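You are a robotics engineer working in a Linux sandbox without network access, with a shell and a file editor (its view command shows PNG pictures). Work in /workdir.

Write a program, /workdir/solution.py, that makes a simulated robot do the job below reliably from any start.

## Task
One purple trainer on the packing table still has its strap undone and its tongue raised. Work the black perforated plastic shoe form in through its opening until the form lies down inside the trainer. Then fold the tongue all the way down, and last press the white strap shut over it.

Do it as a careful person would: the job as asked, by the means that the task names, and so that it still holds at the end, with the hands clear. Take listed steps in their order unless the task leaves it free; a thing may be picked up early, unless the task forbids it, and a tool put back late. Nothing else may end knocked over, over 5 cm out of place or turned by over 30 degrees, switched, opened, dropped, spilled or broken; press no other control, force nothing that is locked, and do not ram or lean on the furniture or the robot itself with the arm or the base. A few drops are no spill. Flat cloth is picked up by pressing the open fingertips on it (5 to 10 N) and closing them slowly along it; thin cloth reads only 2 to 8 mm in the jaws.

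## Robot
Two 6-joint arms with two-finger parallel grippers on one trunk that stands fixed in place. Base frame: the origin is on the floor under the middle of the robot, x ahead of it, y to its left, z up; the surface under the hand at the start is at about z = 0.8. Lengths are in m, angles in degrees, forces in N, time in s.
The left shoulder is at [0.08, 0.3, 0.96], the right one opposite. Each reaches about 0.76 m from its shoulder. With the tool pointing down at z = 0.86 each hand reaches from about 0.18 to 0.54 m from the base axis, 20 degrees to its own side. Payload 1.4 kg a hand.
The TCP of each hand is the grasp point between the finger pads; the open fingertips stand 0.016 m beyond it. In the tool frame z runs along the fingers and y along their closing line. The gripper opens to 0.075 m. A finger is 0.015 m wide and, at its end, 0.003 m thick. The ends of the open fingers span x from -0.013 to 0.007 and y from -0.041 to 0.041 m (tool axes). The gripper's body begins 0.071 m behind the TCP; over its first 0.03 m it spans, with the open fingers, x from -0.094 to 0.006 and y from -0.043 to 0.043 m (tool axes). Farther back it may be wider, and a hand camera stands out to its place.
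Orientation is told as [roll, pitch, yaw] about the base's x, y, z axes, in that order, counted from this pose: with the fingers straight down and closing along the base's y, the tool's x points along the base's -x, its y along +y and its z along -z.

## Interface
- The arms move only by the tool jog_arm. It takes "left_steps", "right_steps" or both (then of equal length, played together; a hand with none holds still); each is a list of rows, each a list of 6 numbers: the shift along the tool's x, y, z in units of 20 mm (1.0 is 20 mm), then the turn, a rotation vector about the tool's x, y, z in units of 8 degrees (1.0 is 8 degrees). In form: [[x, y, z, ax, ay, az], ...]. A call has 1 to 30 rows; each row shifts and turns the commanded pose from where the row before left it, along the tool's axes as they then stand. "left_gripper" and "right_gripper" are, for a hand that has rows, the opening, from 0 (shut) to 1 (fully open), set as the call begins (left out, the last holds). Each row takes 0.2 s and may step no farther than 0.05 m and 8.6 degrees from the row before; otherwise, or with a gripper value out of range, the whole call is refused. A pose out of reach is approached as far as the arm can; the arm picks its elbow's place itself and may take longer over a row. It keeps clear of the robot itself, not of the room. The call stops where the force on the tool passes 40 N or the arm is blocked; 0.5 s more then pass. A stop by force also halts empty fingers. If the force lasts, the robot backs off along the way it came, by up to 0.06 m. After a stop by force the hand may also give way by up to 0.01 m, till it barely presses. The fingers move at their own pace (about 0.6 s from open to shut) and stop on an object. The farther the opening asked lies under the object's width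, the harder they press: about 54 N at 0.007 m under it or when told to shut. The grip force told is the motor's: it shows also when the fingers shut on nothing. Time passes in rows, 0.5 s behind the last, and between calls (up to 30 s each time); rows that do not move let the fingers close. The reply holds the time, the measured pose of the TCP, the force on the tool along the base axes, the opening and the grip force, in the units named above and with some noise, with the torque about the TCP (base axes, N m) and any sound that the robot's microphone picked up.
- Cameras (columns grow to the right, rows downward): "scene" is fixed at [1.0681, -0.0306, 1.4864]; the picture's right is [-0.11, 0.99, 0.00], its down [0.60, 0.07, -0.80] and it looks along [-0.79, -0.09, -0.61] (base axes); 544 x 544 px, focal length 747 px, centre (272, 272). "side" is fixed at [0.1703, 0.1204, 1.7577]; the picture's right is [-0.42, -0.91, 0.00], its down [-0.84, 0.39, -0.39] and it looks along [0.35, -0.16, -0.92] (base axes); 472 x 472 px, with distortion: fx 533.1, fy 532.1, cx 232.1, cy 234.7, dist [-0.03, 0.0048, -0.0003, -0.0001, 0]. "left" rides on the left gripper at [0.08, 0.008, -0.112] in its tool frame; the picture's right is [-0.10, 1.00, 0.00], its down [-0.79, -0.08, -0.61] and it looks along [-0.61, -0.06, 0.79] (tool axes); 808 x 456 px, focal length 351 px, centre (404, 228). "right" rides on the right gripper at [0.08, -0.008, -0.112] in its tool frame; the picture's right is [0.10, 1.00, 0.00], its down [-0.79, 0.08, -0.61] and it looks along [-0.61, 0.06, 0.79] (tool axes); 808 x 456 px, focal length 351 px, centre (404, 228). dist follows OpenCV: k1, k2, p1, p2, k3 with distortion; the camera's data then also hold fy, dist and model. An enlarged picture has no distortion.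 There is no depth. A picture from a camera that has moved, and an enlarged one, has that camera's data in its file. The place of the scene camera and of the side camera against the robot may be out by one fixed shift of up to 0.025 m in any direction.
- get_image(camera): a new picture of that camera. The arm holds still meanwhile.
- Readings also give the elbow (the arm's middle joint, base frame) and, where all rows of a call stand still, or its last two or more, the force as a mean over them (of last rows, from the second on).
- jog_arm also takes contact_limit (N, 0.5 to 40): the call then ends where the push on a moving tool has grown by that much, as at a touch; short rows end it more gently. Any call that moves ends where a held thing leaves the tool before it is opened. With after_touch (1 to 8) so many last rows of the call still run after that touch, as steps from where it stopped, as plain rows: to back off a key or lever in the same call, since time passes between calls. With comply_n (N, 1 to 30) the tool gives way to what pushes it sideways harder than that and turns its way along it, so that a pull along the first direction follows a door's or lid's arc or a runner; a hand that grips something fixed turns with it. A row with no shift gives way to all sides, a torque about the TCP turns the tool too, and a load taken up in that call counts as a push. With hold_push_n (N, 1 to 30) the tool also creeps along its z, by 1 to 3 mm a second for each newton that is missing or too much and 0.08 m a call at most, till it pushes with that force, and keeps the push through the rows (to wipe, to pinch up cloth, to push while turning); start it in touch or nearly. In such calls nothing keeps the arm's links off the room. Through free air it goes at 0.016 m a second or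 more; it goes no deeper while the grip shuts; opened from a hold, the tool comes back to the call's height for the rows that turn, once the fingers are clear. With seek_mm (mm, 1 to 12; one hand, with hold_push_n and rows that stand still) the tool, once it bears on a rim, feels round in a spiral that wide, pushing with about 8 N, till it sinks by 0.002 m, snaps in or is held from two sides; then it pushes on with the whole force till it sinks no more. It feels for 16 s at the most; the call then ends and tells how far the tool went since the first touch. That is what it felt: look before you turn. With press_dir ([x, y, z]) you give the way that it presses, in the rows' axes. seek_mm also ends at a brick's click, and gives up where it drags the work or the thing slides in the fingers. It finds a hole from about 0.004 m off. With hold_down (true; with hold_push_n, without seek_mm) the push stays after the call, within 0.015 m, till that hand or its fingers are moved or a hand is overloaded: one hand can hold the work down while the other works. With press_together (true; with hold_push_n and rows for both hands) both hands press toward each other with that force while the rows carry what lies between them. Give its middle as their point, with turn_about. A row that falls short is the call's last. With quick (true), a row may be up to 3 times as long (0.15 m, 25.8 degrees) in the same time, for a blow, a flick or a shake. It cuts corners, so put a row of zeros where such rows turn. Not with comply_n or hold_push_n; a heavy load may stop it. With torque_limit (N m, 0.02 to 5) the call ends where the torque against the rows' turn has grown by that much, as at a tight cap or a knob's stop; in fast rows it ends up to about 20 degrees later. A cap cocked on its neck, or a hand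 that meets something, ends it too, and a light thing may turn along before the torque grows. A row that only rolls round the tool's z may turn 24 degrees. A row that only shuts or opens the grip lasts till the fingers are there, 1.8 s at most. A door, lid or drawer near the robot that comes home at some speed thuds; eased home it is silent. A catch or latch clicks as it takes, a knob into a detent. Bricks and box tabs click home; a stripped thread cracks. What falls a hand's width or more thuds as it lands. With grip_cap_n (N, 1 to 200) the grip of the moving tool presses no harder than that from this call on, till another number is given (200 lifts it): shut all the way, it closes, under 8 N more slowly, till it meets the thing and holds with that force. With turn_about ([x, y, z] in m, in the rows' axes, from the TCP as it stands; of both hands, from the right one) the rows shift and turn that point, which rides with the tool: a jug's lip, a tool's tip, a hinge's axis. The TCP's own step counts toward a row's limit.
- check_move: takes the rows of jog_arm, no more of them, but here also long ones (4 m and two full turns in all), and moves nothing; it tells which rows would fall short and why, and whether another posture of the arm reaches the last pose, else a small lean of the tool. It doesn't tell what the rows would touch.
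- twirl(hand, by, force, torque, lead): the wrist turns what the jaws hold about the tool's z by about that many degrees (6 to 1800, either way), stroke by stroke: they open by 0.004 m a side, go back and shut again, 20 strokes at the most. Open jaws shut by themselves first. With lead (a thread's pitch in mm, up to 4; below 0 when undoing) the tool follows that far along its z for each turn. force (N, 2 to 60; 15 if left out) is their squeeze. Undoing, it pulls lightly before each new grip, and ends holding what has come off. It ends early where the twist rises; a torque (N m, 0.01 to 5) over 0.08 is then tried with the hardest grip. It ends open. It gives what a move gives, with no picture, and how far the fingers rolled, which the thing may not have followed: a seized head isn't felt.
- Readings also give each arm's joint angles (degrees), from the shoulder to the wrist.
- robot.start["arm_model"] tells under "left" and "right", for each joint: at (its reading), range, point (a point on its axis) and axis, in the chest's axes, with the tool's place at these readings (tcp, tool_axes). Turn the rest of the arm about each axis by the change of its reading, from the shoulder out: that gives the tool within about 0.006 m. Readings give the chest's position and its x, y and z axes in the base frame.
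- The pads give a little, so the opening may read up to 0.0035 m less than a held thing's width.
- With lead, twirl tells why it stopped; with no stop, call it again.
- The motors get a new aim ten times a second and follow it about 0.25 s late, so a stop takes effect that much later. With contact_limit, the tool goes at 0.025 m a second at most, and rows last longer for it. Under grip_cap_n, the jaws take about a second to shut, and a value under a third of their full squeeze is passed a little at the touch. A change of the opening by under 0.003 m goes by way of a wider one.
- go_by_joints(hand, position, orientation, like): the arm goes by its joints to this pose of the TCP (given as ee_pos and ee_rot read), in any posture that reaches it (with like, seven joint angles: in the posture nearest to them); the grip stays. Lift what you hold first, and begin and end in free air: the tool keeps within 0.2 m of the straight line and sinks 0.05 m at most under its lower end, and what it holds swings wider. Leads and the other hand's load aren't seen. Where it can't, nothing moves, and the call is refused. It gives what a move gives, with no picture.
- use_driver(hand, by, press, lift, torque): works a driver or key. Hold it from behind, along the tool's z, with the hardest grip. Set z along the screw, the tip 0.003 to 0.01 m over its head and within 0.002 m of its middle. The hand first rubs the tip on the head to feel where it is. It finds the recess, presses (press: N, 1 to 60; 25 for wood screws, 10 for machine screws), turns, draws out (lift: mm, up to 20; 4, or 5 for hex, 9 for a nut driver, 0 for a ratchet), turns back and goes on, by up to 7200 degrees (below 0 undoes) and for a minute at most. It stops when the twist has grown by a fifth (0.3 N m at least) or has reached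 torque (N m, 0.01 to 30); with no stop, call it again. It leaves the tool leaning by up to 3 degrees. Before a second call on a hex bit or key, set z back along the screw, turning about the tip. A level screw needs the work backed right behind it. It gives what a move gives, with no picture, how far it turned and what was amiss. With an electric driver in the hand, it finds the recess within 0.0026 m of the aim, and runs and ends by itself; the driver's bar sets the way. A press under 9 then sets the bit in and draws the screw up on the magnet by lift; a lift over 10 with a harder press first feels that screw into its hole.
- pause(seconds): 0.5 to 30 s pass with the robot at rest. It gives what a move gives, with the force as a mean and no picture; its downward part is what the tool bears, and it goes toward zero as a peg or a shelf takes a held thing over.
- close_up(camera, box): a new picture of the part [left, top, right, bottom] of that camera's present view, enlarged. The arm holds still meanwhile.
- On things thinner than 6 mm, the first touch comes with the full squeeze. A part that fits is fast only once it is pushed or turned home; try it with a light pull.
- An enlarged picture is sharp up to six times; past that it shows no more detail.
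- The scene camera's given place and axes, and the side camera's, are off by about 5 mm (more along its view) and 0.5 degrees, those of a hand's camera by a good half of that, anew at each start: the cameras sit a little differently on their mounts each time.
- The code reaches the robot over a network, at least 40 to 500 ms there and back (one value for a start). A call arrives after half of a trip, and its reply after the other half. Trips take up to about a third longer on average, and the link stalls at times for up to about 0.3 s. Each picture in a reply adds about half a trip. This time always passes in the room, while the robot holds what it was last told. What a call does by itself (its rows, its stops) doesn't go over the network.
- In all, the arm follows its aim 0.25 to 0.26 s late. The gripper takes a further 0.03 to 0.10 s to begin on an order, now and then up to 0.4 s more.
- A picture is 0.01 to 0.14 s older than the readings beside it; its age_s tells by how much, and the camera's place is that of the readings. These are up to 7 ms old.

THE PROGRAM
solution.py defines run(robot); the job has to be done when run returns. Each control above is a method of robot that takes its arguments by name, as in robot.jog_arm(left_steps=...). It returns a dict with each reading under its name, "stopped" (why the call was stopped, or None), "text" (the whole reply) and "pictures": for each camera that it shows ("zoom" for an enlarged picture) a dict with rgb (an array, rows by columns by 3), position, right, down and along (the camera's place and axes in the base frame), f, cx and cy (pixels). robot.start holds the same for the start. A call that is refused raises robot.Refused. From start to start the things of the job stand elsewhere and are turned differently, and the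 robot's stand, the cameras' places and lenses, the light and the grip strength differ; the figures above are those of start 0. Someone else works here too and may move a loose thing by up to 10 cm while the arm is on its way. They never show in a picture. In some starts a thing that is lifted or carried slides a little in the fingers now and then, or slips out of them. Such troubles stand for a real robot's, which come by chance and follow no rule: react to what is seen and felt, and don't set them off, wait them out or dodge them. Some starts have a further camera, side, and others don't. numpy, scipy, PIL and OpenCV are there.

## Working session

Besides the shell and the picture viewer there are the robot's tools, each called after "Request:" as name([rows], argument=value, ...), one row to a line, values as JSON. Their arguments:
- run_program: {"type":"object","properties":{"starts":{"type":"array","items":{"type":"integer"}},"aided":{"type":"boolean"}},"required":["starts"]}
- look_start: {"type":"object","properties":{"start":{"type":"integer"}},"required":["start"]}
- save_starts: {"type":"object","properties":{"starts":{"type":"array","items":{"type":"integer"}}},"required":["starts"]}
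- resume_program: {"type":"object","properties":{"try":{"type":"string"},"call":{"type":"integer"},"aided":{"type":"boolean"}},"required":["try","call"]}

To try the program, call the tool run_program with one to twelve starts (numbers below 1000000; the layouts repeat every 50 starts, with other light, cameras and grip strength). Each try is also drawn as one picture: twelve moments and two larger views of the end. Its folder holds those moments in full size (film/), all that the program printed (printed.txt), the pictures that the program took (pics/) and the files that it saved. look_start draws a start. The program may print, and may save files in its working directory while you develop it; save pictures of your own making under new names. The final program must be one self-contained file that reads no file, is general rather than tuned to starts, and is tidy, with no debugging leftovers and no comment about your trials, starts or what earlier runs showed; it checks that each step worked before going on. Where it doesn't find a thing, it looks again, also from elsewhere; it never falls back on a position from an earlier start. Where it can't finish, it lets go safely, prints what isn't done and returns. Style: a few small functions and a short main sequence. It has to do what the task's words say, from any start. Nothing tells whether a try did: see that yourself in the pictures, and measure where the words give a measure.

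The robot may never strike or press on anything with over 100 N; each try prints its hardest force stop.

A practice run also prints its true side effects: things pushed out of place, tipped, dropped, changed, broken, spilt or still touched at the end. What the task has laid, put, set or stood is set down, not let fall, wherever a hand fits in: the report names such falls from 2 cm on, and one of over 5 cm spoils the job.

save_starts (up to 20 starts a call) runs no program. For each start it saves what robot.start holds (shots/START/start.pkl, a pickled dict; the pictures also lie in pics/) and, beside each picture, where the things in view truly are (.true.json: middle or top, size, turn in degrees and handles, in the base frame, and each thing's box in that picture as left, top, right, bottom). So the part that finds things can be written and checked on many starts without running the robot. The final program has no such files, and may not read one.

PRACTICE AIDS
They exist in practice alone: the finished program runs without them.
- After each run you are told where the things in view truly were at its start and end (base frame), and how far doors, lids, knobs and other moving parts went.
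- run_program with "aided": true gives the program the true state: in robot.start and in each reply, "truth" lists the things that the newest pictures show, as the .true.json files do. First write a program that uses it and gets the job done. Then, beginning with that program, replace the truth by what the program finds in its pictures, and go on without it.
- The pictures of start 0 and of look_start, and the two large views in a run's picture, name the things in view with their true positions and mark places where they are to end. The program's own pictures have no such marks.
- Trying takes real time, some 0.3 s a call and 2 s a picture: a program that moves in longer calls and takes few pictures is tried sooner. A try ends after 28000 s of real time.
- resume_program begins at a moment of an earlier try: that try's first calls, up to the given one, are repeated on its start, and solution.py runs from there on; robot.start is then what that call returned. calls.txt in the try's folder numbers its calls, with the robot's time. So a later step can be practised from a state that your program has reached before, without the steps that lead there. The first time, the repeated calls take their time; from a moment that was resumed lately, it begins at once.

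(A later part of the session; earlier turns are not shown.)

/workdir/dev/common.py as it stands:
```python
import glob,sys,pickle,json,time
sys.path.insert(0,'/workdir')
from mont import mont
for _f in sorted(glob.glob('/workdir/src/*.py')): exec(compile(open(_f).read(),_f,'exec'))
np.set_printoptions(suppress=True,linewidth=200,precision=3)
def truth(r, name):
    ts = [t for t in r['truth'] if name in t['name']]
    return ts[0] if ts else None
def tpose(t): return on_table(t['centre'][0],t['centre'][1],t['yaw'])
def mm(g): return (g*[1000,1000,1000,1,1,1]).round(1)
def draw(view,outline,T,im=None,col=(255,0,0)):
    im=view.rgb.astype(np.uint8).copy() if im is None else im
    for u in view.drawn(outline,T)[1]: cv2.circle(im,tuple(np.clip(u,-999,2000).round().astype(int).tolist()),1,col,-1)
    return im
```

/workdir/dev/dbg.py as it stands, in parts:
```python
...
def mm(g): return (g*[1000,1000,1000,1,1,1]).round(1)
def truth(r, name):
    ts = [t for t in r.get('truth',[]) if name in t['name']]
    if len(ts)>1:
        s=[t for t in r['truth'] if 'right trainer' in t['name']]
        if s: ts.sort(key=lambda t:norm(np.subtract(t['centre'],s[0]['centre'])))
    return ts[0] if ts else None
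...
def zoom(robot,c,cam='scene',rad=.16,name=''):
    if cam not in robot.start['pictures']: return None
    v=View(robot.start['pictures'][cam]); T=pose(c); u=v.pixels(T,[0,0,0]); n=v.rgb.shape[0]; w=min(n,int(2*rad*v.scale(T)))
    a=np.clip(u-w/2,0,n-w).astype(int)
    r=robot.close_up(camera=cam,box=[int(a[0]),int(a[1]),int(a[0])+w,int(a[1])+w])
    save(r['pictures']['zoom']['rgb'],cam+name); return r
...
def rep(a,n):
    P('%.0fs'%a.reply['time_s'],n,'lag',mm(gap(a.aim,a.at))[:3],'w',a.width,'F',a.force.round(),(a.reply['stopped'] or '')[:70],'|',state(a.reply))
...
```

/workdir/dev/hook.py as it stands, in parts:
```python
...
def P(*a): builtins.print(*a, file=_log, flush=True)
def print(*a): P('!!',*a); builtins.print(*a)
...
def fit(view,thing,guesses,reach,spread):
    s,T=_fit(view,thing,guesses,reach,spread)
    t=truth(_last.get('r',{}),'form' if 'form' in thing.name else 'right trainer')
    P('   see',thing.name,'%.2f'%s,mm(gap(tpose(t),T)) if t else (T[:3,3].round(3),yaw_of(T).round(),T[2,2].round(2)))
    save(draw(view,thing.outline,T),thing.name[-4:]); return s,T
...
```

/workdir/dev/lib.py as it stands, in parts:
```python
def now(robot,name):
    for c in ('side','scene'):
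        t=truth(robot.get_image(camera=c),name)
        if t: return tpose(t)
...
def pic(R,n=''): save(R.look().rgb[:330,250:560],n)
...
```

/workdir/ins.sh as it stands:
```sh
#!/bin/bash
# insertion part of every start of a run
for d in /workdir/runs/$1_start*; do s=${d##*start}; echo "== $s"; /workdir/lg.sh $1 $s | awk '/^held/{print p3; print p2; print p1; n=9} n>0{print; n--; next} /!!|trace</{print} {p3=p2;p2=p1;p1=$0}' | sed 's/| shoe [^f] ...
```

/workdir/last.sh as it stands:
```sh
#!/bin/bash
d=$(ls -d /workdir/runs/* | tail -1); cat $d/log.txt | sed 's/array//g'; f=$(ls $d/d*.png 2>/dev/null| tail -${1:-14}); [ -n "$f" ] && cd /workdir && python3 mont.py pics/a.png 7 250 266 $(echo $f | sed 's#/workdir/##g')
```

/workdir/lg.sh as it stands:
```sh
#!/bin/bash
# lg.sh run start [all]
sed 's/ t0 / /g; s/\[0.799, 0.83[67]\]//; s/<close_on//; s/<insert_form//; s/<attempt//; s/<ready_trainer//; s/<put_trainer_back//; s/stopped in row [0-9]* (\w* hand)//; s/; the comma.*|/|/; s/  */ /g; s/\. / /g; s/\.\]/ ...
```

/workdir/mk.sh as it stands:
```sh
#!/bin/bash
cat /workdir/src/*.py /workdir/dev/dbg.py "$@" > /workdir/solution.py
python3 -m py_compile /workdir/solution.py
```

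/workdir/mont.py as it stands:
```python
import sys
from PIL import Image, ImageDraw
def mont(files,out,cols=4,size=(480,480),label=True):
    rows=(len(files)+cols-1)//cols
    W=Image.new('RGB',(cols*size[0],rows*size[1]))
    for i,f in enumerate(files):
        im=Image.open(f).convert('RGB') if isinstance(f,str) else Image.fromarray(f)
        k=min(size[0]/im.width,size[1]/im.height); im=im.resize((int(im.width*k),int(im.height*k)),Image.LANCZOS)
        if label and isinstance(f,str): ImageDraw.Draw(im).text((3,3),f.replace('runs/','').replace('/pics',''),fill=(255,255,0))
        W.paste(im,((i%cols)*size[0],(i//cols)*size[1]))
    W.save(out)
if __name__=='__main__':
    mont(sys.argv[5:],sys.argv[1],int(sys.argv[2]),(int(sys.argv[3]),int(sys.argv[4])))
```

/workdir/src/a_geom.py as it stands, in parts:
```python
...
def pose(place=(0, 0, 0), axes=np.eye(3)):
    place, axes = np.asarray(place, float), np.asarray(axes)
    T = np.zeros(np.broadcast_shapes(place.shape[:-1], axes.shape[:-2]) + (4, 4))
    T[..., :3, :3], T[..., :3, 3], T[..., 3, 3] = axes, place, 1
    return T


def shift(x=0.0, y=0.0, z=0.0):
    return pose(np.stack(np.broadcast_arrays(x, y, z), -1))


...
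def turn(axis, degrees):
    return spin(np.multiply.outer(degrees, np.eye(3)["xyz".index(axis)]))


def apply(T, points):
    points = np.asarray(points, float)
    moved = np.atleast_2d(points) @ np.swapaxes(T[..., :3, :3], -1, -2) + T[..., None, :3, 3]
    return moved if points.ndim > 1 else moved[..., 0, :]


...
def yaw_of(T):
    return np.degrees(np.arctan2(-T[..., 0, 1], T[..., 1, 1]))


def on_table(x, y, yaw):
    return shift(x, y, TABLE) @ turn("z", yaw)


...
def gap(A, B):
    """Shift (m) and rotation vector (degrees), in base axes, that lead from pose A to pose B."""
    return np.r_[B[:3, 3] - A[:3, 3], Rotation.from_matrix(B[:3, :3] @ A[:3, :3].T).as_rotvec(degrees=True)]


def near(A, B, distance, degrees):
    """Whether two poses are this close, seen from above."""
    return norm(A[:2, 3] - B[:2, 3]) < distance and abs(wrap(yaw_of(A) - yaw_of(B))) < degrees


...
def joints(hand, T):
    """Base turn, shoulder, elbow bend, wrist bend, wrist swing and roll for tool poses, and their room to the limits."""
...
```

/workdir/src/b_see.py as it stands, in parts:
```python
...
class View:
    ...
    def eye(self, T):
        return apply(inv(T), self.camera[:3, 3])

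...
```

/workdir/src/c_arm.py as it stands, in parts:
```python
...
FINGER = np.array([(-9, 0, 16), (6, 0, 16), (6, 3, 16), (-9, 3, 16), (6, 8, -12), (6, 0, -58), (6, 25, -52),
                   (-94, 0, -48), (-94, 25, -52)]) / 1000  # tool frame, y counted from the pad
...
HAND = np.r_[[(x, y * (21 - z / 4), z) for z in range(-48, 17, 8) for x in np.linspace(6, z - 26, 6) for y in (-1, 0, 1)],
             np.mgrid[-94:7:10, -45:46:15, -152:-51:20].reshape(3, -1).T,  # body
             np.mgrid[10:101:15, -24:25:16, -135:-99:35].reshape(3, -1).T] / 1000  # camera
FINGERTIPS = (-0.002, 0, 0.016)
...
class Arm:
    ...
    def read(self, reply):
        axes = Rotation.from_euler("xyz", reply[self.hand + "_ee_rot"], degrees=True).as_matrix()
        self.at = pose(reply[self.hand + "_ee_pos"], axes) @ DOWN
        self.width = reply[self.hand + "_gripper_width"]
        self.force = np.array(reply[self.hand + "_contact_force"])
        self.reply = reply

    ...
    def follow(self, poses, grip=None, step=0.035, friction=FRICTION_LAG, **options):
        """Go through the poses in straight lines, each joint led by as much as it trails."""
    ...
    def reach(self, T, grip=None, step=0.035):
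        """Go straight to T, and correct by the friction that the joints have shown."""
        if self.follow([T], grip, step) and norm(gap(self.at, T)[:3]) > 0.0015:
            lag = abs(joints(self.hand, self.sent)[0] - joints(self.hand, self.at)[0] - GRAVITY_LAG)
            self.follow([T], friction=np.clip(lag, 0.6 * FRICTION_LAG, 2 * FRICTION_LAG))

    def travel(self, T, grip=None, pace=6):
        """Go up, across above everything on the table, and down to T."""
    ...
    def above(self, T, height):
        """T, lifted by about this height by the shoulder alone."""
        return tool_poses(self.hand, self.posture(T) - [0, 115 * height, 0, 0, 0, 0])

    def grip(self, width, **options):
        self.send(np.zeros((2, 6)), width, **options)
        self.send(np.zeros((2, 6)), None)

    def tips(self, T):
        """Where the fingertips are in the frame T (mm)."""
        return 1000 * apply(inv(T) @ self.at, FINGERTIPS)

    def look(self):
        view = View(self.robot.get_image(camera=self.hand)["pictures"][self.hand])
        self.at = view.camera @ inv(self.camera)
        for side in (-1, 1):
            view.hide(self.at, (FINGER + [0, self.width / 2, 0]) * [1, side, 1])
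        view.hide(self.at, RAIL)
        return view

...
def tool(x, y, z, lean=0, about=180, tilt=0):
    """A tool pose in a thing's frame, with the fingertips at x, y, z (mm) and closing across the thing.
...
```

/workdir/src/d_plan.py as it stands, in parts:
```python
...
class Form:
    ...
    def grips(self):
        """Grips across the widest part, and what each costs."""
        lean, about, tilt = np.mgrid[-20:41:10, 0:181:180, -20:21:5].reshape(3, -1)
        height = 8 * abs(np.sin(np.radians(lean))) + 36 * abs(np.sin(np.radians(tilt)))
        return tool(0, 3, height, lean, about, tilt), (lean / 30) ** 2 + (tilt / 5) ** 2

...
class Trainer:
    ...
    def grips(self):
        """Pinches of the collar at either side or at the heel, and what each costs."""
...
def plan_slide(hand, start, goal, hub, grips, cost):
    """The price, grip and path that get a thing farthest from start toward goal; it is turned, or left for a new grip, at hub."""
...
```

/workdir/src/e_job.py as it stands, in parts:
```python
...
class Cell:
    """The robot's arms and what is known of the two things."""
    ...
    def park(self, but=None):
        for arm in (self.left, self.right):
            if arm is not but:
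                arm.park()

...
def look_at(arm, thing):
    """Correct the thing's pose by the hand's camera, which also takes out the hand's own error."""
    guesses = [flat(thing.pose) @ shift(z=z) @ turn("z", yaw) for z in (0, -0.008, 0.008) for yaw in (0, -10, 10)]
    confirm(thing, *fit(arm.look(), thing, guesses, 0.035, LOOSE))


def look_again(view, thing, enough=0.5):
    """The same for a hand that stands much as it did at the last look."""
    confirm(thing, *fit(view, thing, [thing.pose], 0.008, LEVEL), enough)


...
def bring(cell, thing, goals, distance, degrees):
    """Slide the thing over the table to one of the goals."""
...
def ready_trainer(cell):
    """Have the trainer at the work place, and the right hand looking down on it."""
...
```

```bash
cd /workdir && ./ins.sh 029
```

```text
== 0
119s r grip<grasp [1.3 0.4 3.3] w52 F2 | [49 347 18] y-4 
130s r travel [-1.8 -1.2 4.4] w52 F-2 | [-2 -35 168] y1 t55 [.915 1.022]
 see form .77 [4.3 -16.6 159.1 -52.5 -16.5 -2 ]
held [-1.6 0.8 1.7 0.7 -0.2 0.5]
 see trainer .54 [7 2.9 1.4 1.9 -1.6 -1.9]
131s r reach [-1.4 0.3 -0.9] w52 F4 | [-1 -43 138] y-1 t57 [.883 .993]
132s r reach [-0.9 -0.1 -0.8] w52 F-1 | [-1 -44 138] y-1 t57 [.883 .993]
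139s r trace [-1 -15 70] w46 F5 | [2 -19 78] y0 t71 [.822 .934] co 14.1 ci 7.9
142s r grip [1.4 -3.6 16.4] w52 F8 | [0 -3 76] y8 t85 [.822 .93] co 24.7 ci 12.2
146s r insert_form [-2 -1.1 -2.1] w53 F-2 | [-4 -10 135] y9 t97 [.879 .991]
147s r insert_form [0.1 -0.7 0.2] w53 F-2 | [-1 -11 138] y9 t98 [.881 .994]
149s r grip [0.2 -0.2 0.5] w52 F-3 | [-1 -11 138] y9 t98 [.882 .994]
171s r trace<fold_tongue [-0 -11 90] w20 F12 | [-1 -31 62] y-85 t91 [.807 .916] tg 7.2 co 5.4
173s r trace<fold_tongue [-1 -12 121] w20 F-2 | [-1 -31 63] y-84 t91 [.808 .917] tg 8.4
180s r trace<press_strap [-116 2 126] w0 F2 | 
188s r trace<press_strap [14 3 87] w0 F13 | [0 -32 62] y-83 t90 [.808 .916] tg 6.2 st 4.6 co 7.6
190s r trace<press_strap [13 3 131] w0 F-4 | [0 -32 63] y-83 t89 [.809 .917] tg 6.7 st 6 co 3.5
!! put_trainer_back: the fingers missed the trainer
246s r bring [-0.2 -1.1 -1.3] w32 F-4 | shoe [.564 -.157] 157 form [9 -14 34] y-173 t160 [.798 .87] tg 5.6 st 12.3
== 17
!! insert_form: the form slipped from the fingers
!! insert_form: the fingers missed the form
!! insert_form: the fingers missed the form
!! insert_form: the form is out of reach
!! Not done: insert_form fold_tongue press_strap put_trainer_back
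238s r grip<run [1.6 0.7 5.5] w15 F1 | shoe [.493 -.32] 13 form [279 129 18] y-1 
== 18
!! insert_form: the form slipped from the fingers
!! insert_form: a place is out of the arm's reach
!! insert_form: a place is out of the arm's reach
!! insert_form: a place is out of the arm's reach
!! Not done: insert_form fold_tongue press_strap put_trainer_back
118s l grip<run [-1.7 -1.1 2.1] w75 F1 | shoe [.481 -.313] 18 form [185 249 9] y-87 t169 [.781 .837]
== 3
152s r grip<grasp [-1.2 -0.7 2.6] w53 F1 | [67 289 18] y1 t1 
161s r travel [-0.3 0.7 2.8] w53 F3 | [1 -36 169] y0 t58 [.914 1.024]
 see form .81 [4 -20.2 160.7 -56.5 -12.9 1.6]
held [0.4 -0.3 -0.8 0.4 0.1 0.7]
 see trainer .69 [-4.6 -4.8 1.5 -1.7 1 0.2]
163s r reach [-0.5 2.2 -1.2] w53 F2 | [-3 -40 138] y-1 t61 [.883 .993]
164s r reach [-1 0.9 3 ] w53 F2 | [-3 -40 143] y-1 t61 [.887 .998]
172s r trace [5 -17 66] w51 F4 | [4 -11 80] y-5 t40 [.83 .929] co 16.4 ci 12.9
175s r grip [7.4 -3.3 12.4] w55 F4 | [-1 -24 44] y-3 t7 [.819 .868] co 23.1 ci 14.3
179s r insert_form [-1.9 -0.2 0.2] w55 F-3 | [-1 -25 43] y-2 t7 [.819 .868]
184s r grip [1.9 0.4 1.7] w16 F1 | 
192s r trace [3 -35 52] w17 F11 | [2 -24 41] y-2 t3 [.819 .862]
208s r trace<fold_tongue [2 -10 85] w20 F12 | [2 -24 41] y-2 t3 [.819 .862] tg -0.0
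211s r trace<fold_tongue [-0 -11 120] w20 F-2 | 
218s r trace<press_strap [-115 5 127] w0 F3 | 
226s r trace<press_strap [14 5 88] w0 F11 | [2 -24 41] y-2 t3 [.819 .862] tg -0 st -0.0
229s r trace<press_strap [13 4 130] w0 F-3 | 
252s r grip<bring [-2.8 4.6 1.5] w32 F-0 | shoe [.516 -.278] -1 form [1 -26 41] y-2 t3 [.819 .862] tg -0 st -0.0
```

```bash
cd /workdir && ./lg.sh 029 17 | sed 's/| shoe [^f]*form/|/' | tail -24; echo; ./lg.sh 029 18 | sed 's/| shoe [^f]*form/|/' | tail -16
```

```text
128s l grip<run [-1.5 -1.5 0.2] w75 F1 | 
132s r grip<run [0.5 -0.2 -6.2] w62 F0 | 
 see trainer .91 [-4.4 1.6 -2.8 -0.6 1.5 2.1]
 see form 1.00 [-4 -11.7 -0.4 0 -0 0.7]
 see form .90 [0.2 -0.9 -4.6 -0.5 -0.1 2.8]
 see form .85 [0.4 1.5 -3.7 -0.5 -0.1 2.6]
186s r grip<grasp [5.8 1 6.9] w0 F1 | [251 120 18] y27 
!! insert_form: the fingers missed the form
188s l grip<run [-1.7 -1.5 0.1] w75 F0 | 
191s r grip<run [1.5 0.8 0.1] w15 F1 | [256 123 18] y22 
 see trainer .94 [-4.4 2.1 -3 -0.6 1.4 2.1]
 see form .84 [0.4 -1.1 -5.6 -0.6 0.1 1.2]
218s r reach<grasp [-0.1 -1.5 -3.1] w70 F-1 | [256 123 18] y22
 see form .72 [1.1 0.7 -5.1 -0.6 0.1 0.3]
224s r close_on<grasp [5.4 2.4 21.2] w70 F4 | [262 127 18] y15
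232s r grip<grasp [2.2 0.8 6.1] w0 F0 | [277 128 18] y1 
!! insert_form: the fingers missed the form
235s l grip<run [-1.7 -1.5 0.2] w75 F0 | 
238s r grip<run [1.6 0.7 5.5] w15 F1 | [279 129 18] y-1 
 see trainer .93 [-4.3 2 -3.1 -0.6 1.5 2.1]
!! insert_form: the form is out of reach
262s l grip<run [-1.7 -1.5 0.2] w75 F0 | 
264s r grip<run [-0.5 -0.8 -3.7] w75 F-2 | 
!! Not done: insert_form fold_tongue press_strap put_trainer_back

121s r grip<run [0.3 0.6 -1.7] w58 F-0 | 
 see trainer .89 [11.2 -12.8 4.5 -2.8 -2.2 -2.7]
 see form .49 [142.6 -112.6 0.1 -0 0 59.2]
 see form .96 [-2.8 -4.4 26.6 -59.5 158.2 -0.1]
!! insert_form: a place is out of the arm's reach
151s l grip<run [-1.8 -1 2.1] w75 F0 | 
153s r grip<run [-0.3 2 -1.1] w75 F2 | 
 see trainer .91 [11.2 -12.7 4.6 -2.8 -2.2 -2.6]
!! insert_form: a place is out of the arm's reach
171s l grip<run [-1.8 -1 2 ] w75 F1 | 
173s r grip<run [0.9 1.5 0.5] w75 F2 | 
 see trainer .93 [11.1 -12.4 4.8 -2.8 -2.3 -2.6]
!! insert_form: a place is out of the arm's reach
191s l grip<run [-1.9 -1 2 ] w75 F-1 | 
193s r grip<run [0.3 3.7 -0.2] w75 F2 | 
!! Not done: insert_form fold_tongue press_strap put_trainer_back
```

View /workdir/runs/029_start17/film.png

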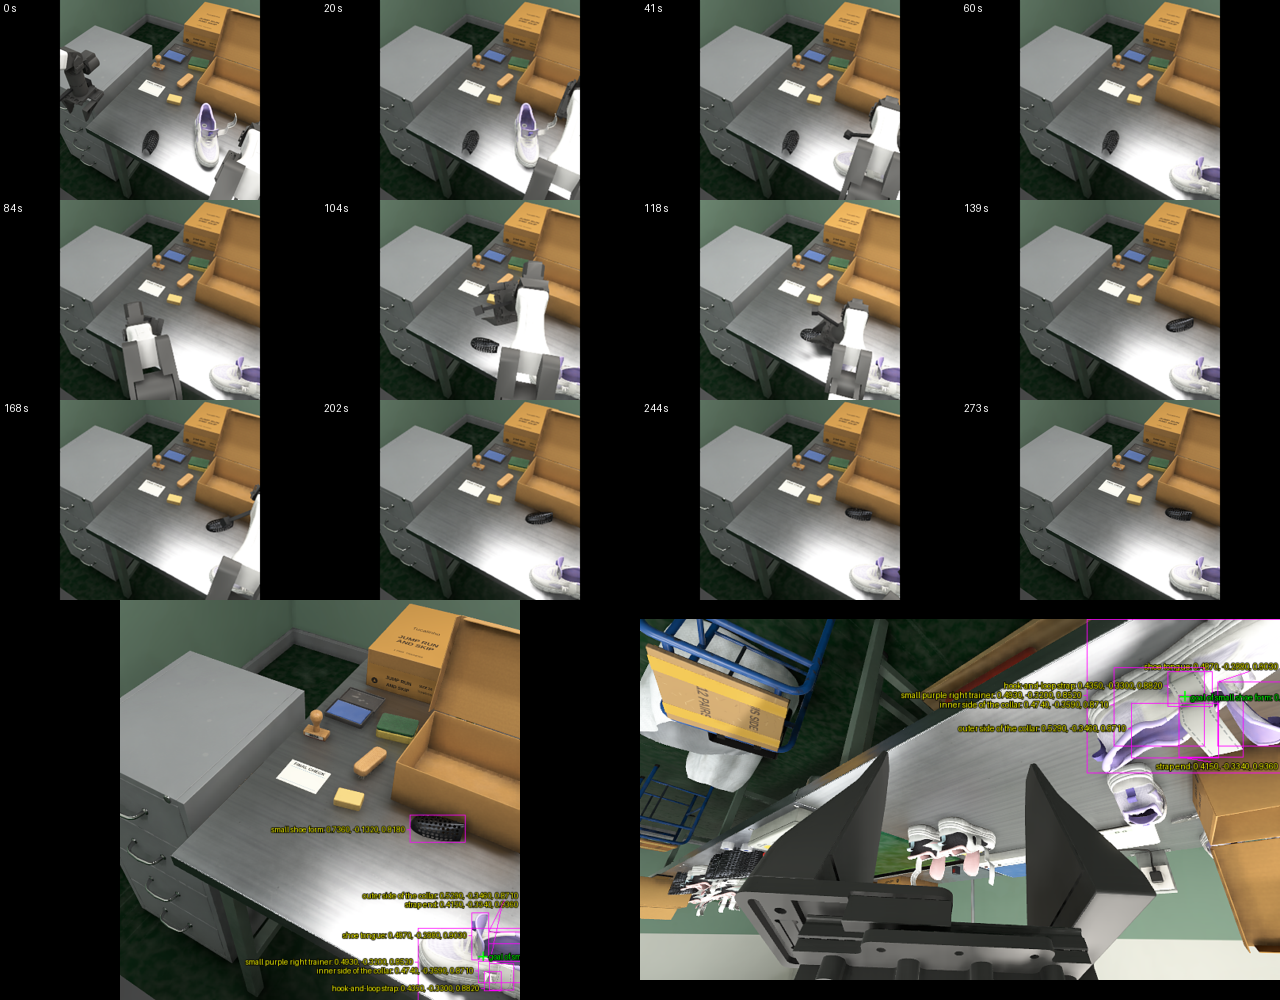

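```bash
cd /workdir && ./lg.sh 029 3 | sed 's/| shoe [^f]*form/|/' | sed -n 14,26p; sed -n 48,66p runs/029_start3/calls.txt | tr '\n' ';'; cat > dev/e17.py <<'E'
def run(robot):
    cell=Cell(robot); R=cell.right; form=cell.form
    form.pose=now(robot,'form')
    G=tool(14,-45,4,-35,166)
    back=G@turn('y',0); back=turn('z',0)@pose(apply(turn('z',-14),[0,-.03,0]))@G
    P('room',joints('right',form.pose@G),joints('right',form.pose@back))
    R.travel(R.above(form.pose@G,.06),.022); look_at(R,form)
    R.reach(R.above(form.pose@back,.012)); look_again(R.look(),form)
    F=form.pose
    R.follow([F@back,shift(z=-.008)@F@back],step=.005); rep(R,'down %s'%R.tips(F).round())
    dz=R.at[2,3]-(F@back)[2,3]+.001
    R.follow([shift(z=dz)@F@back,shift(z=dz)@F@G],step=.004); rep(R,'in %s'%R.tips(F).round()); pic(R)
    zoom(robot,F[:3,3],'scene',.09)
    R.grip(0,grip_cap_n=200); rep(R,'pinch'); pic(R); P(R.reply['right_gripper_force'])
    R.follow([shift(z=.03)@R.aim],step=.006); rep(R,'lift'); pic(R)
    zoom(robot,F[:3,3],'scene',.09)
    H=R.at@inv(G)@shift(x=.016)@turn('y',15)@shift(x=-.016)
    s,H=fit(R.look(),form,[H],.01,np.array([.004,.004,.004,8,8,8]))
    P('grip',mm(gap(np.eye(4),G@inv(R.at)@H)),'true centre in nominal',(apply(G@inv(R.at),truth(R.reply,'form')['centre'])*1e3).round(),'seen',(apply(G@inv(R.at)@H,[0,0,.018])*1e3).round())
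    R.follow([shift(z=.06)@F@turn('x',-30)@inv(H)@R.at],step=.01); rep(R,'pitch30'); pic(R); zoom(robot,F[:3,3]+[0,0,.05],'scene',.09)
    R.follow([shift(z=.02)@F@turn('x',-30)@inv(H)@R.at@inv(R.at)@R.aim] if 0 else [shift(z=-.05)@R.aim],step=.004); rep(R,'press'); pic(R)
    R.follow([shift(z=.05)@R.aim],step=.01); rep(R,'up'); pic(R)
E
./mk.sh dev/hook.py dev/lib.py dev/e17.py
```

```text
87s l bring [-0.9 -0.3 5.5] w50 F2 | [96 349 19] y3 t3 [.799 .839]
90s l grip<bring [-0.1 -0.5 4.8] w72 F1 | [94 350 18] y2 
 see form .98 [3.6 1.4 -5.8 0.5 1 -1.3]
 see form 1.00 [3.2 1.1 -7.2 0.6 0.8 -0.9]
 see form .97 [3.5 -1.4 -7 0.6 0.8 -1.1]
110s l grip<grasp [-0 -0.4 2.3] w52 F1 | [94 349 18] y2 
113s l bring [-0.1 0 0.6] w52 F-0 | [68 290 18] y2 
116s l grip<bring [0.5 -0.9 0.1] w72 F0 | 
 see form .97 [4.1 -0.3 -6.1 0.1 0.4 -1.5]
 see form .98 [0.7 -1.7 -4.2 -0.4 0.5 0.1]
 see form .92 [0.8 -1.4 -4.2 -0.4 0.4 0 ]
152s r grip<grasp [-1.2 -0.7 2.6] w53 F1 | [67 289 18] y1 t1 
161s r travel [-0.3 0.7 2.8] w53 F3 | [1 -36 169] y0 t58 [.914 1.024]
48 116.3 s jog_arm;49 118.7 s jog_arm;50 119.0 s get_image;51 126.4 s jog_arm;52 130.2 s jog_arm;53 137.2 s jog_arm;54 140.5 s jog_arm;55 141.0 s get_image;56 142.6 s jog_arm;57 143.2 s get_image;58 146.6 s jog_arm;59 147.7 s jog_arm;60 150.4 s jog_arm;61 151.7 s jog_arm;62 158.7 s jog_arm;63 161.1 s jog_arm;64 161.6 s get_image;65 163.2 s jog_arm;66 164.3 s jog_arm;
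```

Request:
resume_program(try="029_start3", call=54, aided=true)

```text
start 3: the program crashed; ended at 157 s after 11 calls; force stops 0; side effects: shoe p is still touched; picture: runs/030_start3/film.png
truly, at the start (base frame, m): small shoe form middle [0.403, 0.075, 0.818], turned 164.0 degrees; small purple right trainer middle [0.524, -0.285, 0.852], turned -6.0 degrees; shoe tongue middle [0.528, -0.252, 0.903], turned to 75.0 degrees (shut 0.0, open 75.0); hook-and-loop strap middle [0.465, -0.276, 0.882], turned to 88.0 degrees (shut 0.0, open 88.0); strap end middle [0.445, -0.273, 0.936], turned to 70.4 degrees (shut 0.0, open 70.0); inner side of the collar middle [0.493, -0.316, 0.871], turned to -0.0 degrees (shut 0.0, open 28.0); outer side of the collar middle [0.549, -0.321, 0.871], turned to -0.0 degrees (shut 0.0, open 28.0); check card middle [0.68, 0.14, 0.8], turned -88.0 degrees; top drawer middle [0.612, 0.53, 0.661], slid to 0.0 (shut 0.0, open 0.415); crepe rubber block middle [0.66, 0.01, 0.81], turned -78.0 degrees; rubber stamp middle [0.82, 0.19, 0.838], turned -85.0 degrees
truly, at the end (base frame, m): small shoe form middle [0.476, -0.012, 0.818], turned 4.0 degrees; small purple right trainer middle [0.49, -0.318, 0.852], turned 22.0 degrees; shoe tongue middle [0.478, -0.287, 0.903], turned to 75.0 degrees (shut 0.0, open 75.0); hook-and-loop strap middle [0.433, -0.337, 0.882], turned to 88.0 degrees (shut 0.0, open 88.0); crepe rubber block middle [0.66, 0.01, 0.81], turned -78.0 degrees; outer side of the collar middle [0.529, -0.338, 0.871], turned to -0.0 degrees (shut 0.0, open 28.0); inner side of the collar middle [0.477, -0.359, 0.871], turned to -0.0 degrees (shut 0.0, open 28.0); strap end middle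 [0.414, -0.345, 0.936], turned to 70.4 degrees (shut 0.0, open 70.0); check card middle [0.68, 0.14, 0.8], turned -88.0 degrees; nail brush middle [0.78, 0.02, 0.816], turned -10.0 degrees; shoe box middle [0.81, -0.21, 0.855], turned -180.0 degrees; rubber stamp middle [0.82, 0.19, 0.838], turned -85.0 degrees; small purple left trainer middle [0.751, -0.455, 0.852], turned -86.0 degrees
truly, parts that move: shoe tongue turns from 0 (shut) to 75 (open) degrees: 75 at the start, 75 to 75 on the way, 75 at the end; hook-and-loop strap turns from 0 (shut) to 88 (open) degrees: 88 at the start, 88 to 88 on the way, 88 at the end; strap end turns from 0 (shut) to 70 (open) degrees: 70.4 at the start, 70.4 to 70.4 on the way, 70.4 at the end; inner side of the collar turns from 0 (shut) to 28 (open) degrees: -0 at the start, -0 to -0 on the way, -0 at the end; outer side of the collar turns from 0 (shut) to 28 (open) degrees: -0 at the start, -0 to 0.4 on the way, -0 at the end; top drawer slides from 0 (shut) to 415 (open) mm: 0 at the start, 0 to 0 on the way, 0 at the end
Traceback (most recent call last):
  File "solution.py", line 831, in run
    R.follow([shift(z=dz)@F@back,shift(z=dz)@F@G],step=.004); rep(R,'in %s'%R.tips(F).round()); pic(R)
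    ~~~~~~~~^^^^^^^^^^^^^^^^^^^^^^^^^^^^^^^^^^^^^^^^^^^^^^^^
  File "solution.py", line 379, in follow
    q = [joints(self.hand, self.at)[0]] + [self.posture(T) for T in stepped([self.at, *poses], step, 6.5)[1:]]
                                           ~~~~~~~~~~~~^^^
  File "solution.py", line 374, in posture
    raise Unfinished("a place is out of the arm's reach")
<run_path>.Unfinished: a place is out of the arm's reach
```

```bash
cd /workdir && ./last.sh | sed 's/| shoe [^f]*form/|/'
```

```text
room (([  13.039,   54.835,   60.912,   56.616,   34.261, -103.396]), np.float64(14.604045735745629)) (([  9.433,  54.428,  61.617,  58.78 ,  34.664, -99.049]), np.float64(18.95129420847158))
149s r travel<run [ 0.6  3.3 -6.9] w23 F0  | [ 68. 290.  18.] y2 t0 [0.799, 0.836]
   see shoe form 1.00 [ 1.2 -2.8 -5.4 -0.3 -0.   0.1]
152s r reach<run [ 0.8  2.7 -2.4] w23 F2  | [ 55. 296.  18.] y-10 t0 [0.799, 0.836]
   see shoe form 0.91 [ 0.1 -0.6 -5.1 -0.3  0.   0.3]
156s r run<<module> [5.6 9.3 8.4] w23 F7  | [102. 289.  18.] y-18 t0 [0.799, 0.836]
156s down [ 13. -65.   5.] lag [5.6 9.3 8.4] w 0.0228 F [-5. -0.  7.]  | [102. 289.  18.] y-18 t0 [0.799, 0.836]
```

View /workdir/pics/a.png

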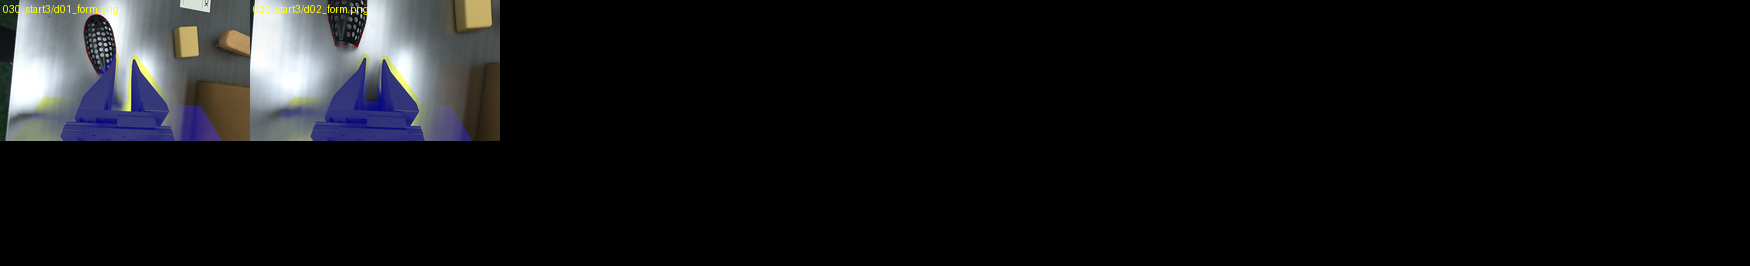

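```bash
cd /workdir && cat > dev/t9.py <<'E'
exec(open('dev/common.py').read())
G=tool(-14,-45,4,-35,194)
for x,y in ((.5,-.1),(.5,-.03),(.5,.03),(.55,-.03),(.55,.05),(.6,0),(.55,.15)):
    yaw=np.arange(-200,60,15); q,room=joints('right',on_table(x,y,yaw)@G)
    print(x,y,' '.join('%d:%d'%(a,b) for a,b in zip(yaw[room>0],room[room>0])))
H=inv(shift(x=-.016)@turn('y',-15)@shift(x=.016))@G
for W in (on_table(.5,-.32,180),on_table(.5,-.32,-165),on_table(.53,-.32,-165),on_table(.52,-.3,-150)):
    print(W[:2,3],yaw_of(W))
    for ny,nz,p in ((-140,0,0),(-140,115,0),(-60,115,25),(-45,92,48),(-10,53,45),(20,26,38),(40,22,30)):
        T=W@shift(0,ny/1e3,nz/1e3)@turn('x',-p)@shift(y=-.0535)@H
        q,r=joints('right',T); hand=apply(inv(W)@T,HAND)*1e3
        print('  ',(ny,nz,p),q.round(),r.round(),(apply(inv(W)@T,FINGERTIPS)*1e3).round(),'heel clr',norm(hand-[0,-105,98],axis=1).min().round())
t=Trainer()
for W in (on_table(.5,-.32,180),on_table(.5,-.32,-160)):
 for x,y in ((.45,-.1),(.52,-.03),(.57,-.15),(.6,-.05),(.62,-.2),(.65,-.1)):
  for shut in (False,True):
    t.strap_shut=shut; gs=t.grips(); o=''
    for yaw in range(-180,180,20):
        Hm=on_table(x,y,yaw); a,b=(W,Hm) if shut else (Hm,W); seq=''
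        for k in range(4):
            if near(a,b,.025,12): break
            p,G,path,h=min([(*plan_slide(h,a,b,t.hub,*gs),h) for h in ('left','right')],key=lambda p:p[0])
            if G is None: seq+='X'; break
            seq+=h[0].upper() if G[1,3]<-.085 else h[0]; a=path[-1]
        o+=' %-4s'%seq
    print('%.2f %5.2f'%(x,y),int(shut),o)
E
python3 dev/t9.py
```

```text
0.5 -0.1 -155:22 -140:18 -125:0 -20:16 -5:35 10:11
0.5 -0.03 -140:25 -125:7 -20:4 -5:25 10:15
0.5 0.03 -125:12 -5:16 10:13
0.55 -0.03 -140:6 -125:1 -20:6 -5:26
0.55 0.05 -125:0 -5:15
0.6 0 -20:3
0.55 0.15 
[ 0.5  -0.32] 180.0
   (-140, 0, 0) [ 42.  87.   0. 102. -40.  54.] -1.0 [ -13. -238.    3.] heel clr 130.0
   (-140, 115, 0) [ 42.  74.   0. 114. -40.  54.] -20.0 [ -13. -238.  118.] heel clr 125.0
   (-60, 115, 25) [ 28.  34.  53.  79. -19.  69.] 22.0 [ -13. -148.  160.] heel clr 67.0
   (-45, 92, 48) [14. 22. 66. 69.  6. 76.] 33.0 [ -13. -108.  167.] heel clr 62.0
   (-10, 53, 45) [11. 22. 76. 60.  4. 80.] 38.0 [-13. -77. 125.] heel clr 30.0
   (20, 26, 38) [11. 24. 82. 53. -2. 82.] 36.0 [-13. -56.  89.] heel clr 23.0
   (40, 22, 30) [ 12.  26.  84.  51. -10.  83.] 35.0 [-13. -44.  74.] heel clr 12.0
[ 0.5  -0.32] -165.0
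   (-140, 0, 0) [ 48.  52.  70.  59. -41.  66.] 43.0 [ -13. -239.    3.] heel clr 130.0
   (-140, 115, 0) [ 48.  41.  61.  79. -41.  66.] 23.0 [ -13. -239.  118.] heel clr 125.0
   (-60, 115, 25) [ 29.  19.  76.  68. -15.  83.] 34.0 [ -13. -148.  160.] heel clr 67.0
   (-45, 92, 48) [12. 16. 75. 69. 12. 91.] 27.0 [ -13. -108.  167.] heel clr 62.0
   (-10, 53, 45) [ 9. 17. 83. 61. 10. 96.] 22.0 [-13. -77. 125.] heel clr 30.0
   (20, 26, 38) [ 9. 19. 89. 52.  4. 98.] 20.0 [-13. -56.  89.] heel clr 23.0
   (40, 22, 30) [11. 20. 93. 46. -4. 99.] 19.0 [-13. -44.  74.] heel clr 12.0
[ 0.53 -0.32] -165.0
   (-140, 0, 0) [ 45.  55.  63.  60. -41.  69.] 42.0 [ -13. -238.    3.] heel clr 130.0
   (-140, 115, 0) [ 45.  46.  53.  80. -41.  69.] 22.0 [ -13. -238.  118.] heel clr 125.0
   (-60, 115, 25) [ 27.  25.  68.  69. -15.  85.] 32.0 [ -13. -148.  160.] heel clr 67.0
   (-45, 92, 48) [11. 22. 66. 72. 12. 92.] 26.0 [ -13. -108.  167.] heel clr 62.0
   (-10, 53, 45) [ 8. 23. 74. 63. 10. 96.] 22.0 [-13. -77. 125.] heel clr 30.0
   (20, 26, 38) [ 8. 25. 81. 54.  4. 99.] 19.0 [-13. -56.  89.] heel clr 23.0
   (40, 22, 30) [ 10.  26.  85.  49.  -4. 100.] 18.0 [-13. -44.  74.] heel clr 12.0
[ 0.52 -0.3 ] -150.0
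   (-140, 0, 0) [ 52.  39.  96.  37. -40.  80.] 38.0 [ -13. -238.    3.] heel clr 130.0
   (-140, 115, 0) [ 52.  25.  87.  60. -40.  80.] 38.0 [ -13. -238.  118.] heel clr 125.0
   (-60, 115, 25) [ 29.  11.  86.  62. -10.  98.] 20.0 [ -13. -148.  160.] heel clr 67.0
   (-45, 92, 48) [ 12.  16.  74.  74.  17. 106.] 12.0 [ -13. -108.  167.] heel clr 62.0
   (-10, 53, 45) [  8.  18.  81.  65.  15. 110.] 8.0 [-13. -77. 125.] heel clr 30.0
   (20, 26, 38) [  8.  20.  88.  54.   9. 113.] 5.0 [-13. -56.  89.] heel clr 23.0
   (40, 22, 30) [ 10.  20.  93.  45.   1. 113.] 5.0 [-13. -44.  74.] heel clr 12.0
0.45 -0.10 0  r    r    r    r    r    r    r    r    r    r    r    r    r    r    r    r    r    r   
0.45 -0.10 1  r    r    r    r    r    r    r    r    r    r    r    r    r    r    r    r    r    r   
0.52 -0.03 0  r    r    r    r    r    r    r    r    r    rr   rr   rr   rr   Rr   r    r    r    r   
0.52 -0.03 1  r    r    r    r    r    r    r    r    r    r    rr   r    r    r    r    r    r    r   
0.57 -0.15 0  r    r    r    r    r    r    r    r    r    rr   rr   rr   rr   r    r    r    r    r   
0.57 -0.15 1  r    r    r    r    r    r    r    r    r    rr   r    r    r    r    r    r    r    r   
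0.60 -0.05 0  R    R    r    r    r    r    r    r    rr   rr   Rr   Rr   Rr   X    X    X    Lr   Lr  
0.60 -0.05 1  r    r    r    r    r    r    r    r    rr   rr   rr   rr   rr   r    r    r    r    r   
0.62 -0.20 0  r    r    r    r    r    r    r    r    rr   rr   Rr   Rr   Rr   X    X    X    R    R   
0.62 -0.20 1  r    r    r    r    r    r    r    r    rr   rr   rr   r    r    r    r    r    r    r   
0.65 -0.10 0  R    R    r    r    r    r    r    rr   rr   rr   Rr   Rr   X    X    X    X    X    X   
0.65 -0.10 1  R    R    r    r    r    r    r    rr   rr   rr   rR   rR   rr   rr   r    r    r    r   
0.45 -0.10 0  r    r    r    r    r    r    r    r    r    r    r    r    r    r    r    r    r    r   
0.45 -0.10 1  r    r    r    r    r    r    r    r    r    r    r    r    r    r    r    r    r    r   
0.52 -0.03 0  r    r    r    r    r    r    r    r    r    r    rr   rr   rr   Rr   rr   r    r    r   
0.52 -0.03 1  r    r    r    r    r    r    r    r    r    r    rr   rr   rr   rr   rr   r    r    r   
0.57 -0.15 0  r    r    r    r    r    r    r    r    r    r    rr   rr   rr   rr   r    r    r    r   
0.57 -0.15 1  r    r    r    r    r    r    r    r    r    r    rr   rr   rr   rr   r    r    r    r   
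0.60 -0.05 0  R    R    r    r    r    r    r    r    r    rr   Rr   Rr   Rr   X    X    X    Lr   Lr  
0.60 -0.05 1  R    R    r    r    r    r    r    r    r    rr   rr   rr   rr   rr   rr   rr   rr   rr  
0.62 -0.20 0  r    r    r    r    r    r    r    r    r    rr   Rr   Rr   Rr   X    X    X    R    R   
0.62 -0.20 1  r    r    r    r    r    r    r    r    r    rr   rr   rr   rr   rr   rr   rr   R    R   
0.65 -0.10 0  R    R    r    r    r    r    r    r    r    rr   Rr   Rr   X    X    X    X    X    X   
0.65 -0.10 1  R    R    r    r    r    r    r    r    r    rr   rR   rR   rr   rr   rr   rr   rr   rr  
```

```bash
cd /workdir && cat > dev/e17.py <<'E'
WORK_PLACE=on_table(.52,-.33,-170)
def run(robot):
    cell=Cell(robot); R=cell.right; form=cell.form
    if robot.start['time_s']<1:
        ready_trainer(cell); P(repr(cell.trainer.pose))
        bring(cell,form,[on_table(.5,-.07,-146)],.02,8); cell.park(but=R)
    else: form.pose=now(robot,'form')
    G=tool(-14,-45,4,-35,194)
    back=pose(apply(turn('z',14),[0,-.025,0]))@G
    R.travel(R.above(form.pose@G,.06),.022); P('CALL'); look_at(R,form)
    R.reach(R.above(form.pose@back,.012)); look_again(R.look(),form)
    F=form.pose
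    R.follow([F@back,shift(z=-.008)@F@back],step=.005); rep(R,'down %s'%R.tips(F).round())
    dz=R.at[2,3]-(F@back)[2,3]+.001
    R.follow([shift(z=dz)@F@back,shift(z=dz)@F@G],step=.004); rep(R,'in %s'%R.tips(F).round()); pic(R)
    zoom(robot,F[:3,3],'scene',.09)
    R.grip(0,grip_cap_n=200); rep(R,'pinch'); pic(R); P(R.reply['right_gripper_force'])
    R.follow([shift(z=.03)@R.aim],step=.006); rep(R,'lift'); pic(R)
    zoom(robot,F[:3,3],'scene',.09)
    H=R.at@inv(G)@shift(x=-.016)@turn('y',-15)@shift(x=.016)
    s,H=fit(R.look(),form,[H],.01,np.array([.004,.004,.004,8,8,8]))
    P('grip',mm(gap(np.eye(4),G@inv(R.at)@H)),'true centre in nominal',(apply(G@inv(R.at),truth(R.reply,'form')['centre'])*1e3).round(),'seen',(apply(G@inv(R.at)@H,[0,0,.018])*1e3).round())
    R.follow([shift(z=.05)@F@turn('x',-30)@inv(H)@R.at],step=.01); rep(R,'pitch30'); pic(R); zoom(robot,F[:3,3]+[0,0,.05],'scene',.09)
    R.follow([shift(z=-.04)@R.aim],step=.004); rep(R,'press'); pic(R)
    R.follow([shift(z=.04)@R.aim],step=.01); rep(R,'up'); pic(R)
E
./mk.sh dev/hook.py dev/lib.py dev/e17.py
```

```text
(no output)
```

Request:
run_program(starts=[9], aided=true)

```text
start 9: the program crashed; ended at 31 s after 12 calls; force stops 0; side effects: shoe p was pushed out of place; shoe p inner is still touched; picture: runs/031_start9/film.png
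truly, at the start (base frame, m): small shoe form middle [0.548, 0.139, 0.818], turned -46.0 degrees; small purple right trainer middle [0.482, -0.105, 0.852], turned -137.0 degrees; shoe tongue middle [0.504, -0.13, 0.903], turned to 75.0 degrees (shut 0.0, open 75.0); hook-and-loop strap middle [0.528, -0.067, 0.882], turned to 88.0 degrees (shut 0.0, open 88.0); outer side of the collar middle [0.438, -0.101, 0.871], turned to -0.0 degrees (shut 0.0, open 28.0); inner side of the collar middle [0.479, -0.062, 0.871], turned to -0.0 degrees (shut 0.0, open 28.0); strap end middle [0.543, -0.053, 0.936], turned to 70.4 degrees (shut 0.0, open 70.0); check card middle [0.73, 0.24, 0.8], turned -88.0 degrees; outer side of the collar middle [0.765, -0.329, 0.871], turned to -0.0 degrees (shut 0.0, open 28.0); crepe rubber block middle [0.71, 0.11, 0.81], turned -78.0 degrees; inner side of the collar middle [0.77, -0.385, 0.871], turned to -0.0 degrees (shut 0.0, open 28.0); shoe tongue middle [0.797, -0.355, 0.879], turned to -0.0 degrees (shut 0.0, open 75.0); strap end middle [0.802, -0.323, 0.869], turned to -0.0 degrees (shut 0.0, open 70.0); small purple left trainer middle [0.801, -0.355, 0.852], turned -86.0 degrees
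truly, at the end (base frame, m): small shoe form middle [0.548, 0.139, 0.818], turned -46.0 degrees; small purple right trainer middle [0.497, -0.09, 0.862], turned -137.0 degrees; shoe tongue middle [0.532, -0.101, 0.911], turned to 75.0 degrees (shut 0.0, open 75.0); hook-and-loop strap middle [0.548, -0.046, 0.869], turned to 88.0 degrees (shut 0.0, open 88.0); inner side of the collar middle [0.498, -0.043, 0.869], turned to -0.0 degrees (shut 0.0, open 28.0); outer side of the collar middle [0.46, -0.078, 0.89], turned to -0.0 degrees (shut 0.0, open 28.0); strap end middle [0.575, -0.019, 0.911], turned to 70.4 degrees (shut 0.0, open 70.0); crepe rubber block middle [0.71, 0.11, 0.81], turned -78.0 degrees; check card middle [0.73, 0.24, 0.8], turned -88.0 degrees; nail brush middle [0.83, 0.12, 0.816], turned -10.0 degrees; shoe box middle [0.86, -0.11, 0.855], turned -180.0 degrees; outer side of the collar middle [0.765, -0.329, 0.871], turned to -0.0 degrees (shut 0.0, open 28.0); strap end middle [0.802, -0.323, 0.869], turned to -0.0 degrees (shut 0.0, open 70.0)
truly, parts that move: shoe tongue turns from 0 (shut) to 75 (open) degrees: 75 at the start, 75 to 75 on the way, 75 at the end; hook-and-loop strap turns from 0 (shut) to 88 (open) degrees: 88 at the start, 88 to 88 on the way, 88 at the end; outer side of the collar turns from 0 (shut) to 28 (open) degrees: -0 at the start, -0 to -0 on the way, -0 at the end; inner side of the collar turns from 0 (shut) to 28 (open) degrees: -0 at the start, -0 to -0 on the way, -0 at the end; strap end turns from 0 (shut) to 70 (open) degrees: 70.4 at the start, 70.4 to 70.4 on the way, 70.4 at the end; outer side of the collar turns from 0 (shut) to 28 (open) degrees: -0 at the start, -0 to -0 on the way, -0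 at the end; inner side of the collar turns from 0 (shut) to 28 (open) degrees: -0 at the start, -0 to -0 on the way, -0 at the end; shoe tongue turns from 0 (shut) to 75 (open) degrees: -0 at the start, -0 to -0 on the way, -0 at the end
Traceback (most recent call last):
  File "solution.py", line 824, in run
    ready_trainer(cell); P(repr(cell.trainer.pose))
    ~~~~~~~~~~~~~^^^^^^
  File "solution.py", line 625, in ready_trainer
    bring(cell, cell.trainer, [WORK_PLACE], 0.025, 12)
    ~~~~~^^^^^^^^^^^^^^^^^^^^^^^^^^^^^^^^^^^^^^^^^^^^^
  File "solution.py", line 593, in bring
    grasp(arm, thing, grip)
    ~~~~~^^^^^^^^^^^^^^^^^^
  File "solution.py", line 577, in grasp
    raise Unfinished(f"the fingers missed the {thing.name}")
<run_path>.Unfinished: the fingers missed the trainer
```

```bash
cd /workdir && ./last.sh | sed 's/| shoe [^f]*form/|/'
```

```text
   see trainer 1.00 [-14.  -10.   -0.6   0.1   0.1   0.1]
21s r travel<grasp [ 0.4 -0.1  3.5] w32 F1  | [-215. -133.   18.] y91 t0 [0.799, 0.836]
   see trainer 0.75 [-0.5  2.2 -2.5  2.4  1.9 -1.5]
   see trainer 0.74 [-0.2  0.8 -2.8  2.4  2.  -1.8]
27s r close_on<grasp [ 4.8  4.9 28.5] w32 F10  | [-213. -134.   18.] y91 t0 [0.799, 0.836]
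31s r grip<close_on<grasp [14.7 11.3 24. ] w0 F5  | [-193. -133.   18.] y91 t0 [0.799, 0.836]
```

View /workdir/pics/a.png

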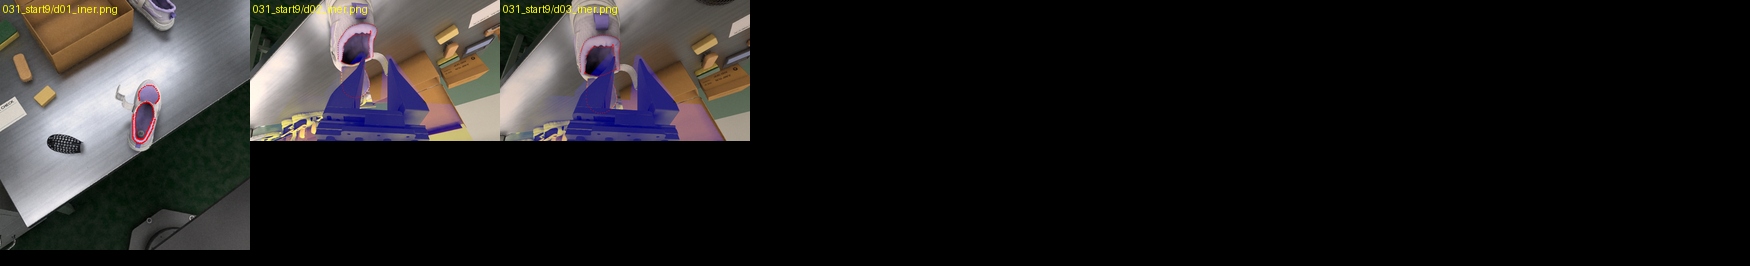

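```bash
cd /workdir && python3 -c "
import cv2
im=cv2.imread('runs/031_start9/film.png'); cv2.imwrite('pics/a.png',im[400:])
"; cat > /tmp/q.py <<'E'
exec(open('dev/common.py').read())
t=Trainer(); S=on_table(.468,-.115,-137)
p,G,path=plan_slide('right',S,on_table(.52,-.33,-170),t.hub,*t.grips()); print(p,G)
for s in (-1,1): print((apply(G,(FINGER+[0,.016,0])*[1,s,1])*1e3).round())
E
python3 /tmp/q.py
```

```text
1.8774496525286843 [[ 0.028 -0.973 -0.23  -0.022]
 [-0.942 -0.102  0.32  -0.067]
 [-0.335  0.208 -0.919  0.077]
 [ 0.     0.     0.     1.   ]]
[[-11. -52.  62.]
 [-10. -66.  57.]
 [ -7. -66.  56.]
 [ -8. -51.  61.]
 [  4. -74.  81.]
 [  7. -90. 125.]
 [ 30. -85. 114.]
 [  2.   8. 149.]
 [ 27.   9. 148.]]
[[-42. -55.  69.]
 [-41. -69.  64.]
 [-44. -69.  64.]
 [-45. -55.  69.]
 [-43. -79.  91.]
 [-24. -93. 132.]
 [-50. -93. 131.]
 [-29.   5. 156.]
 [-53.   1. 165.]]
```

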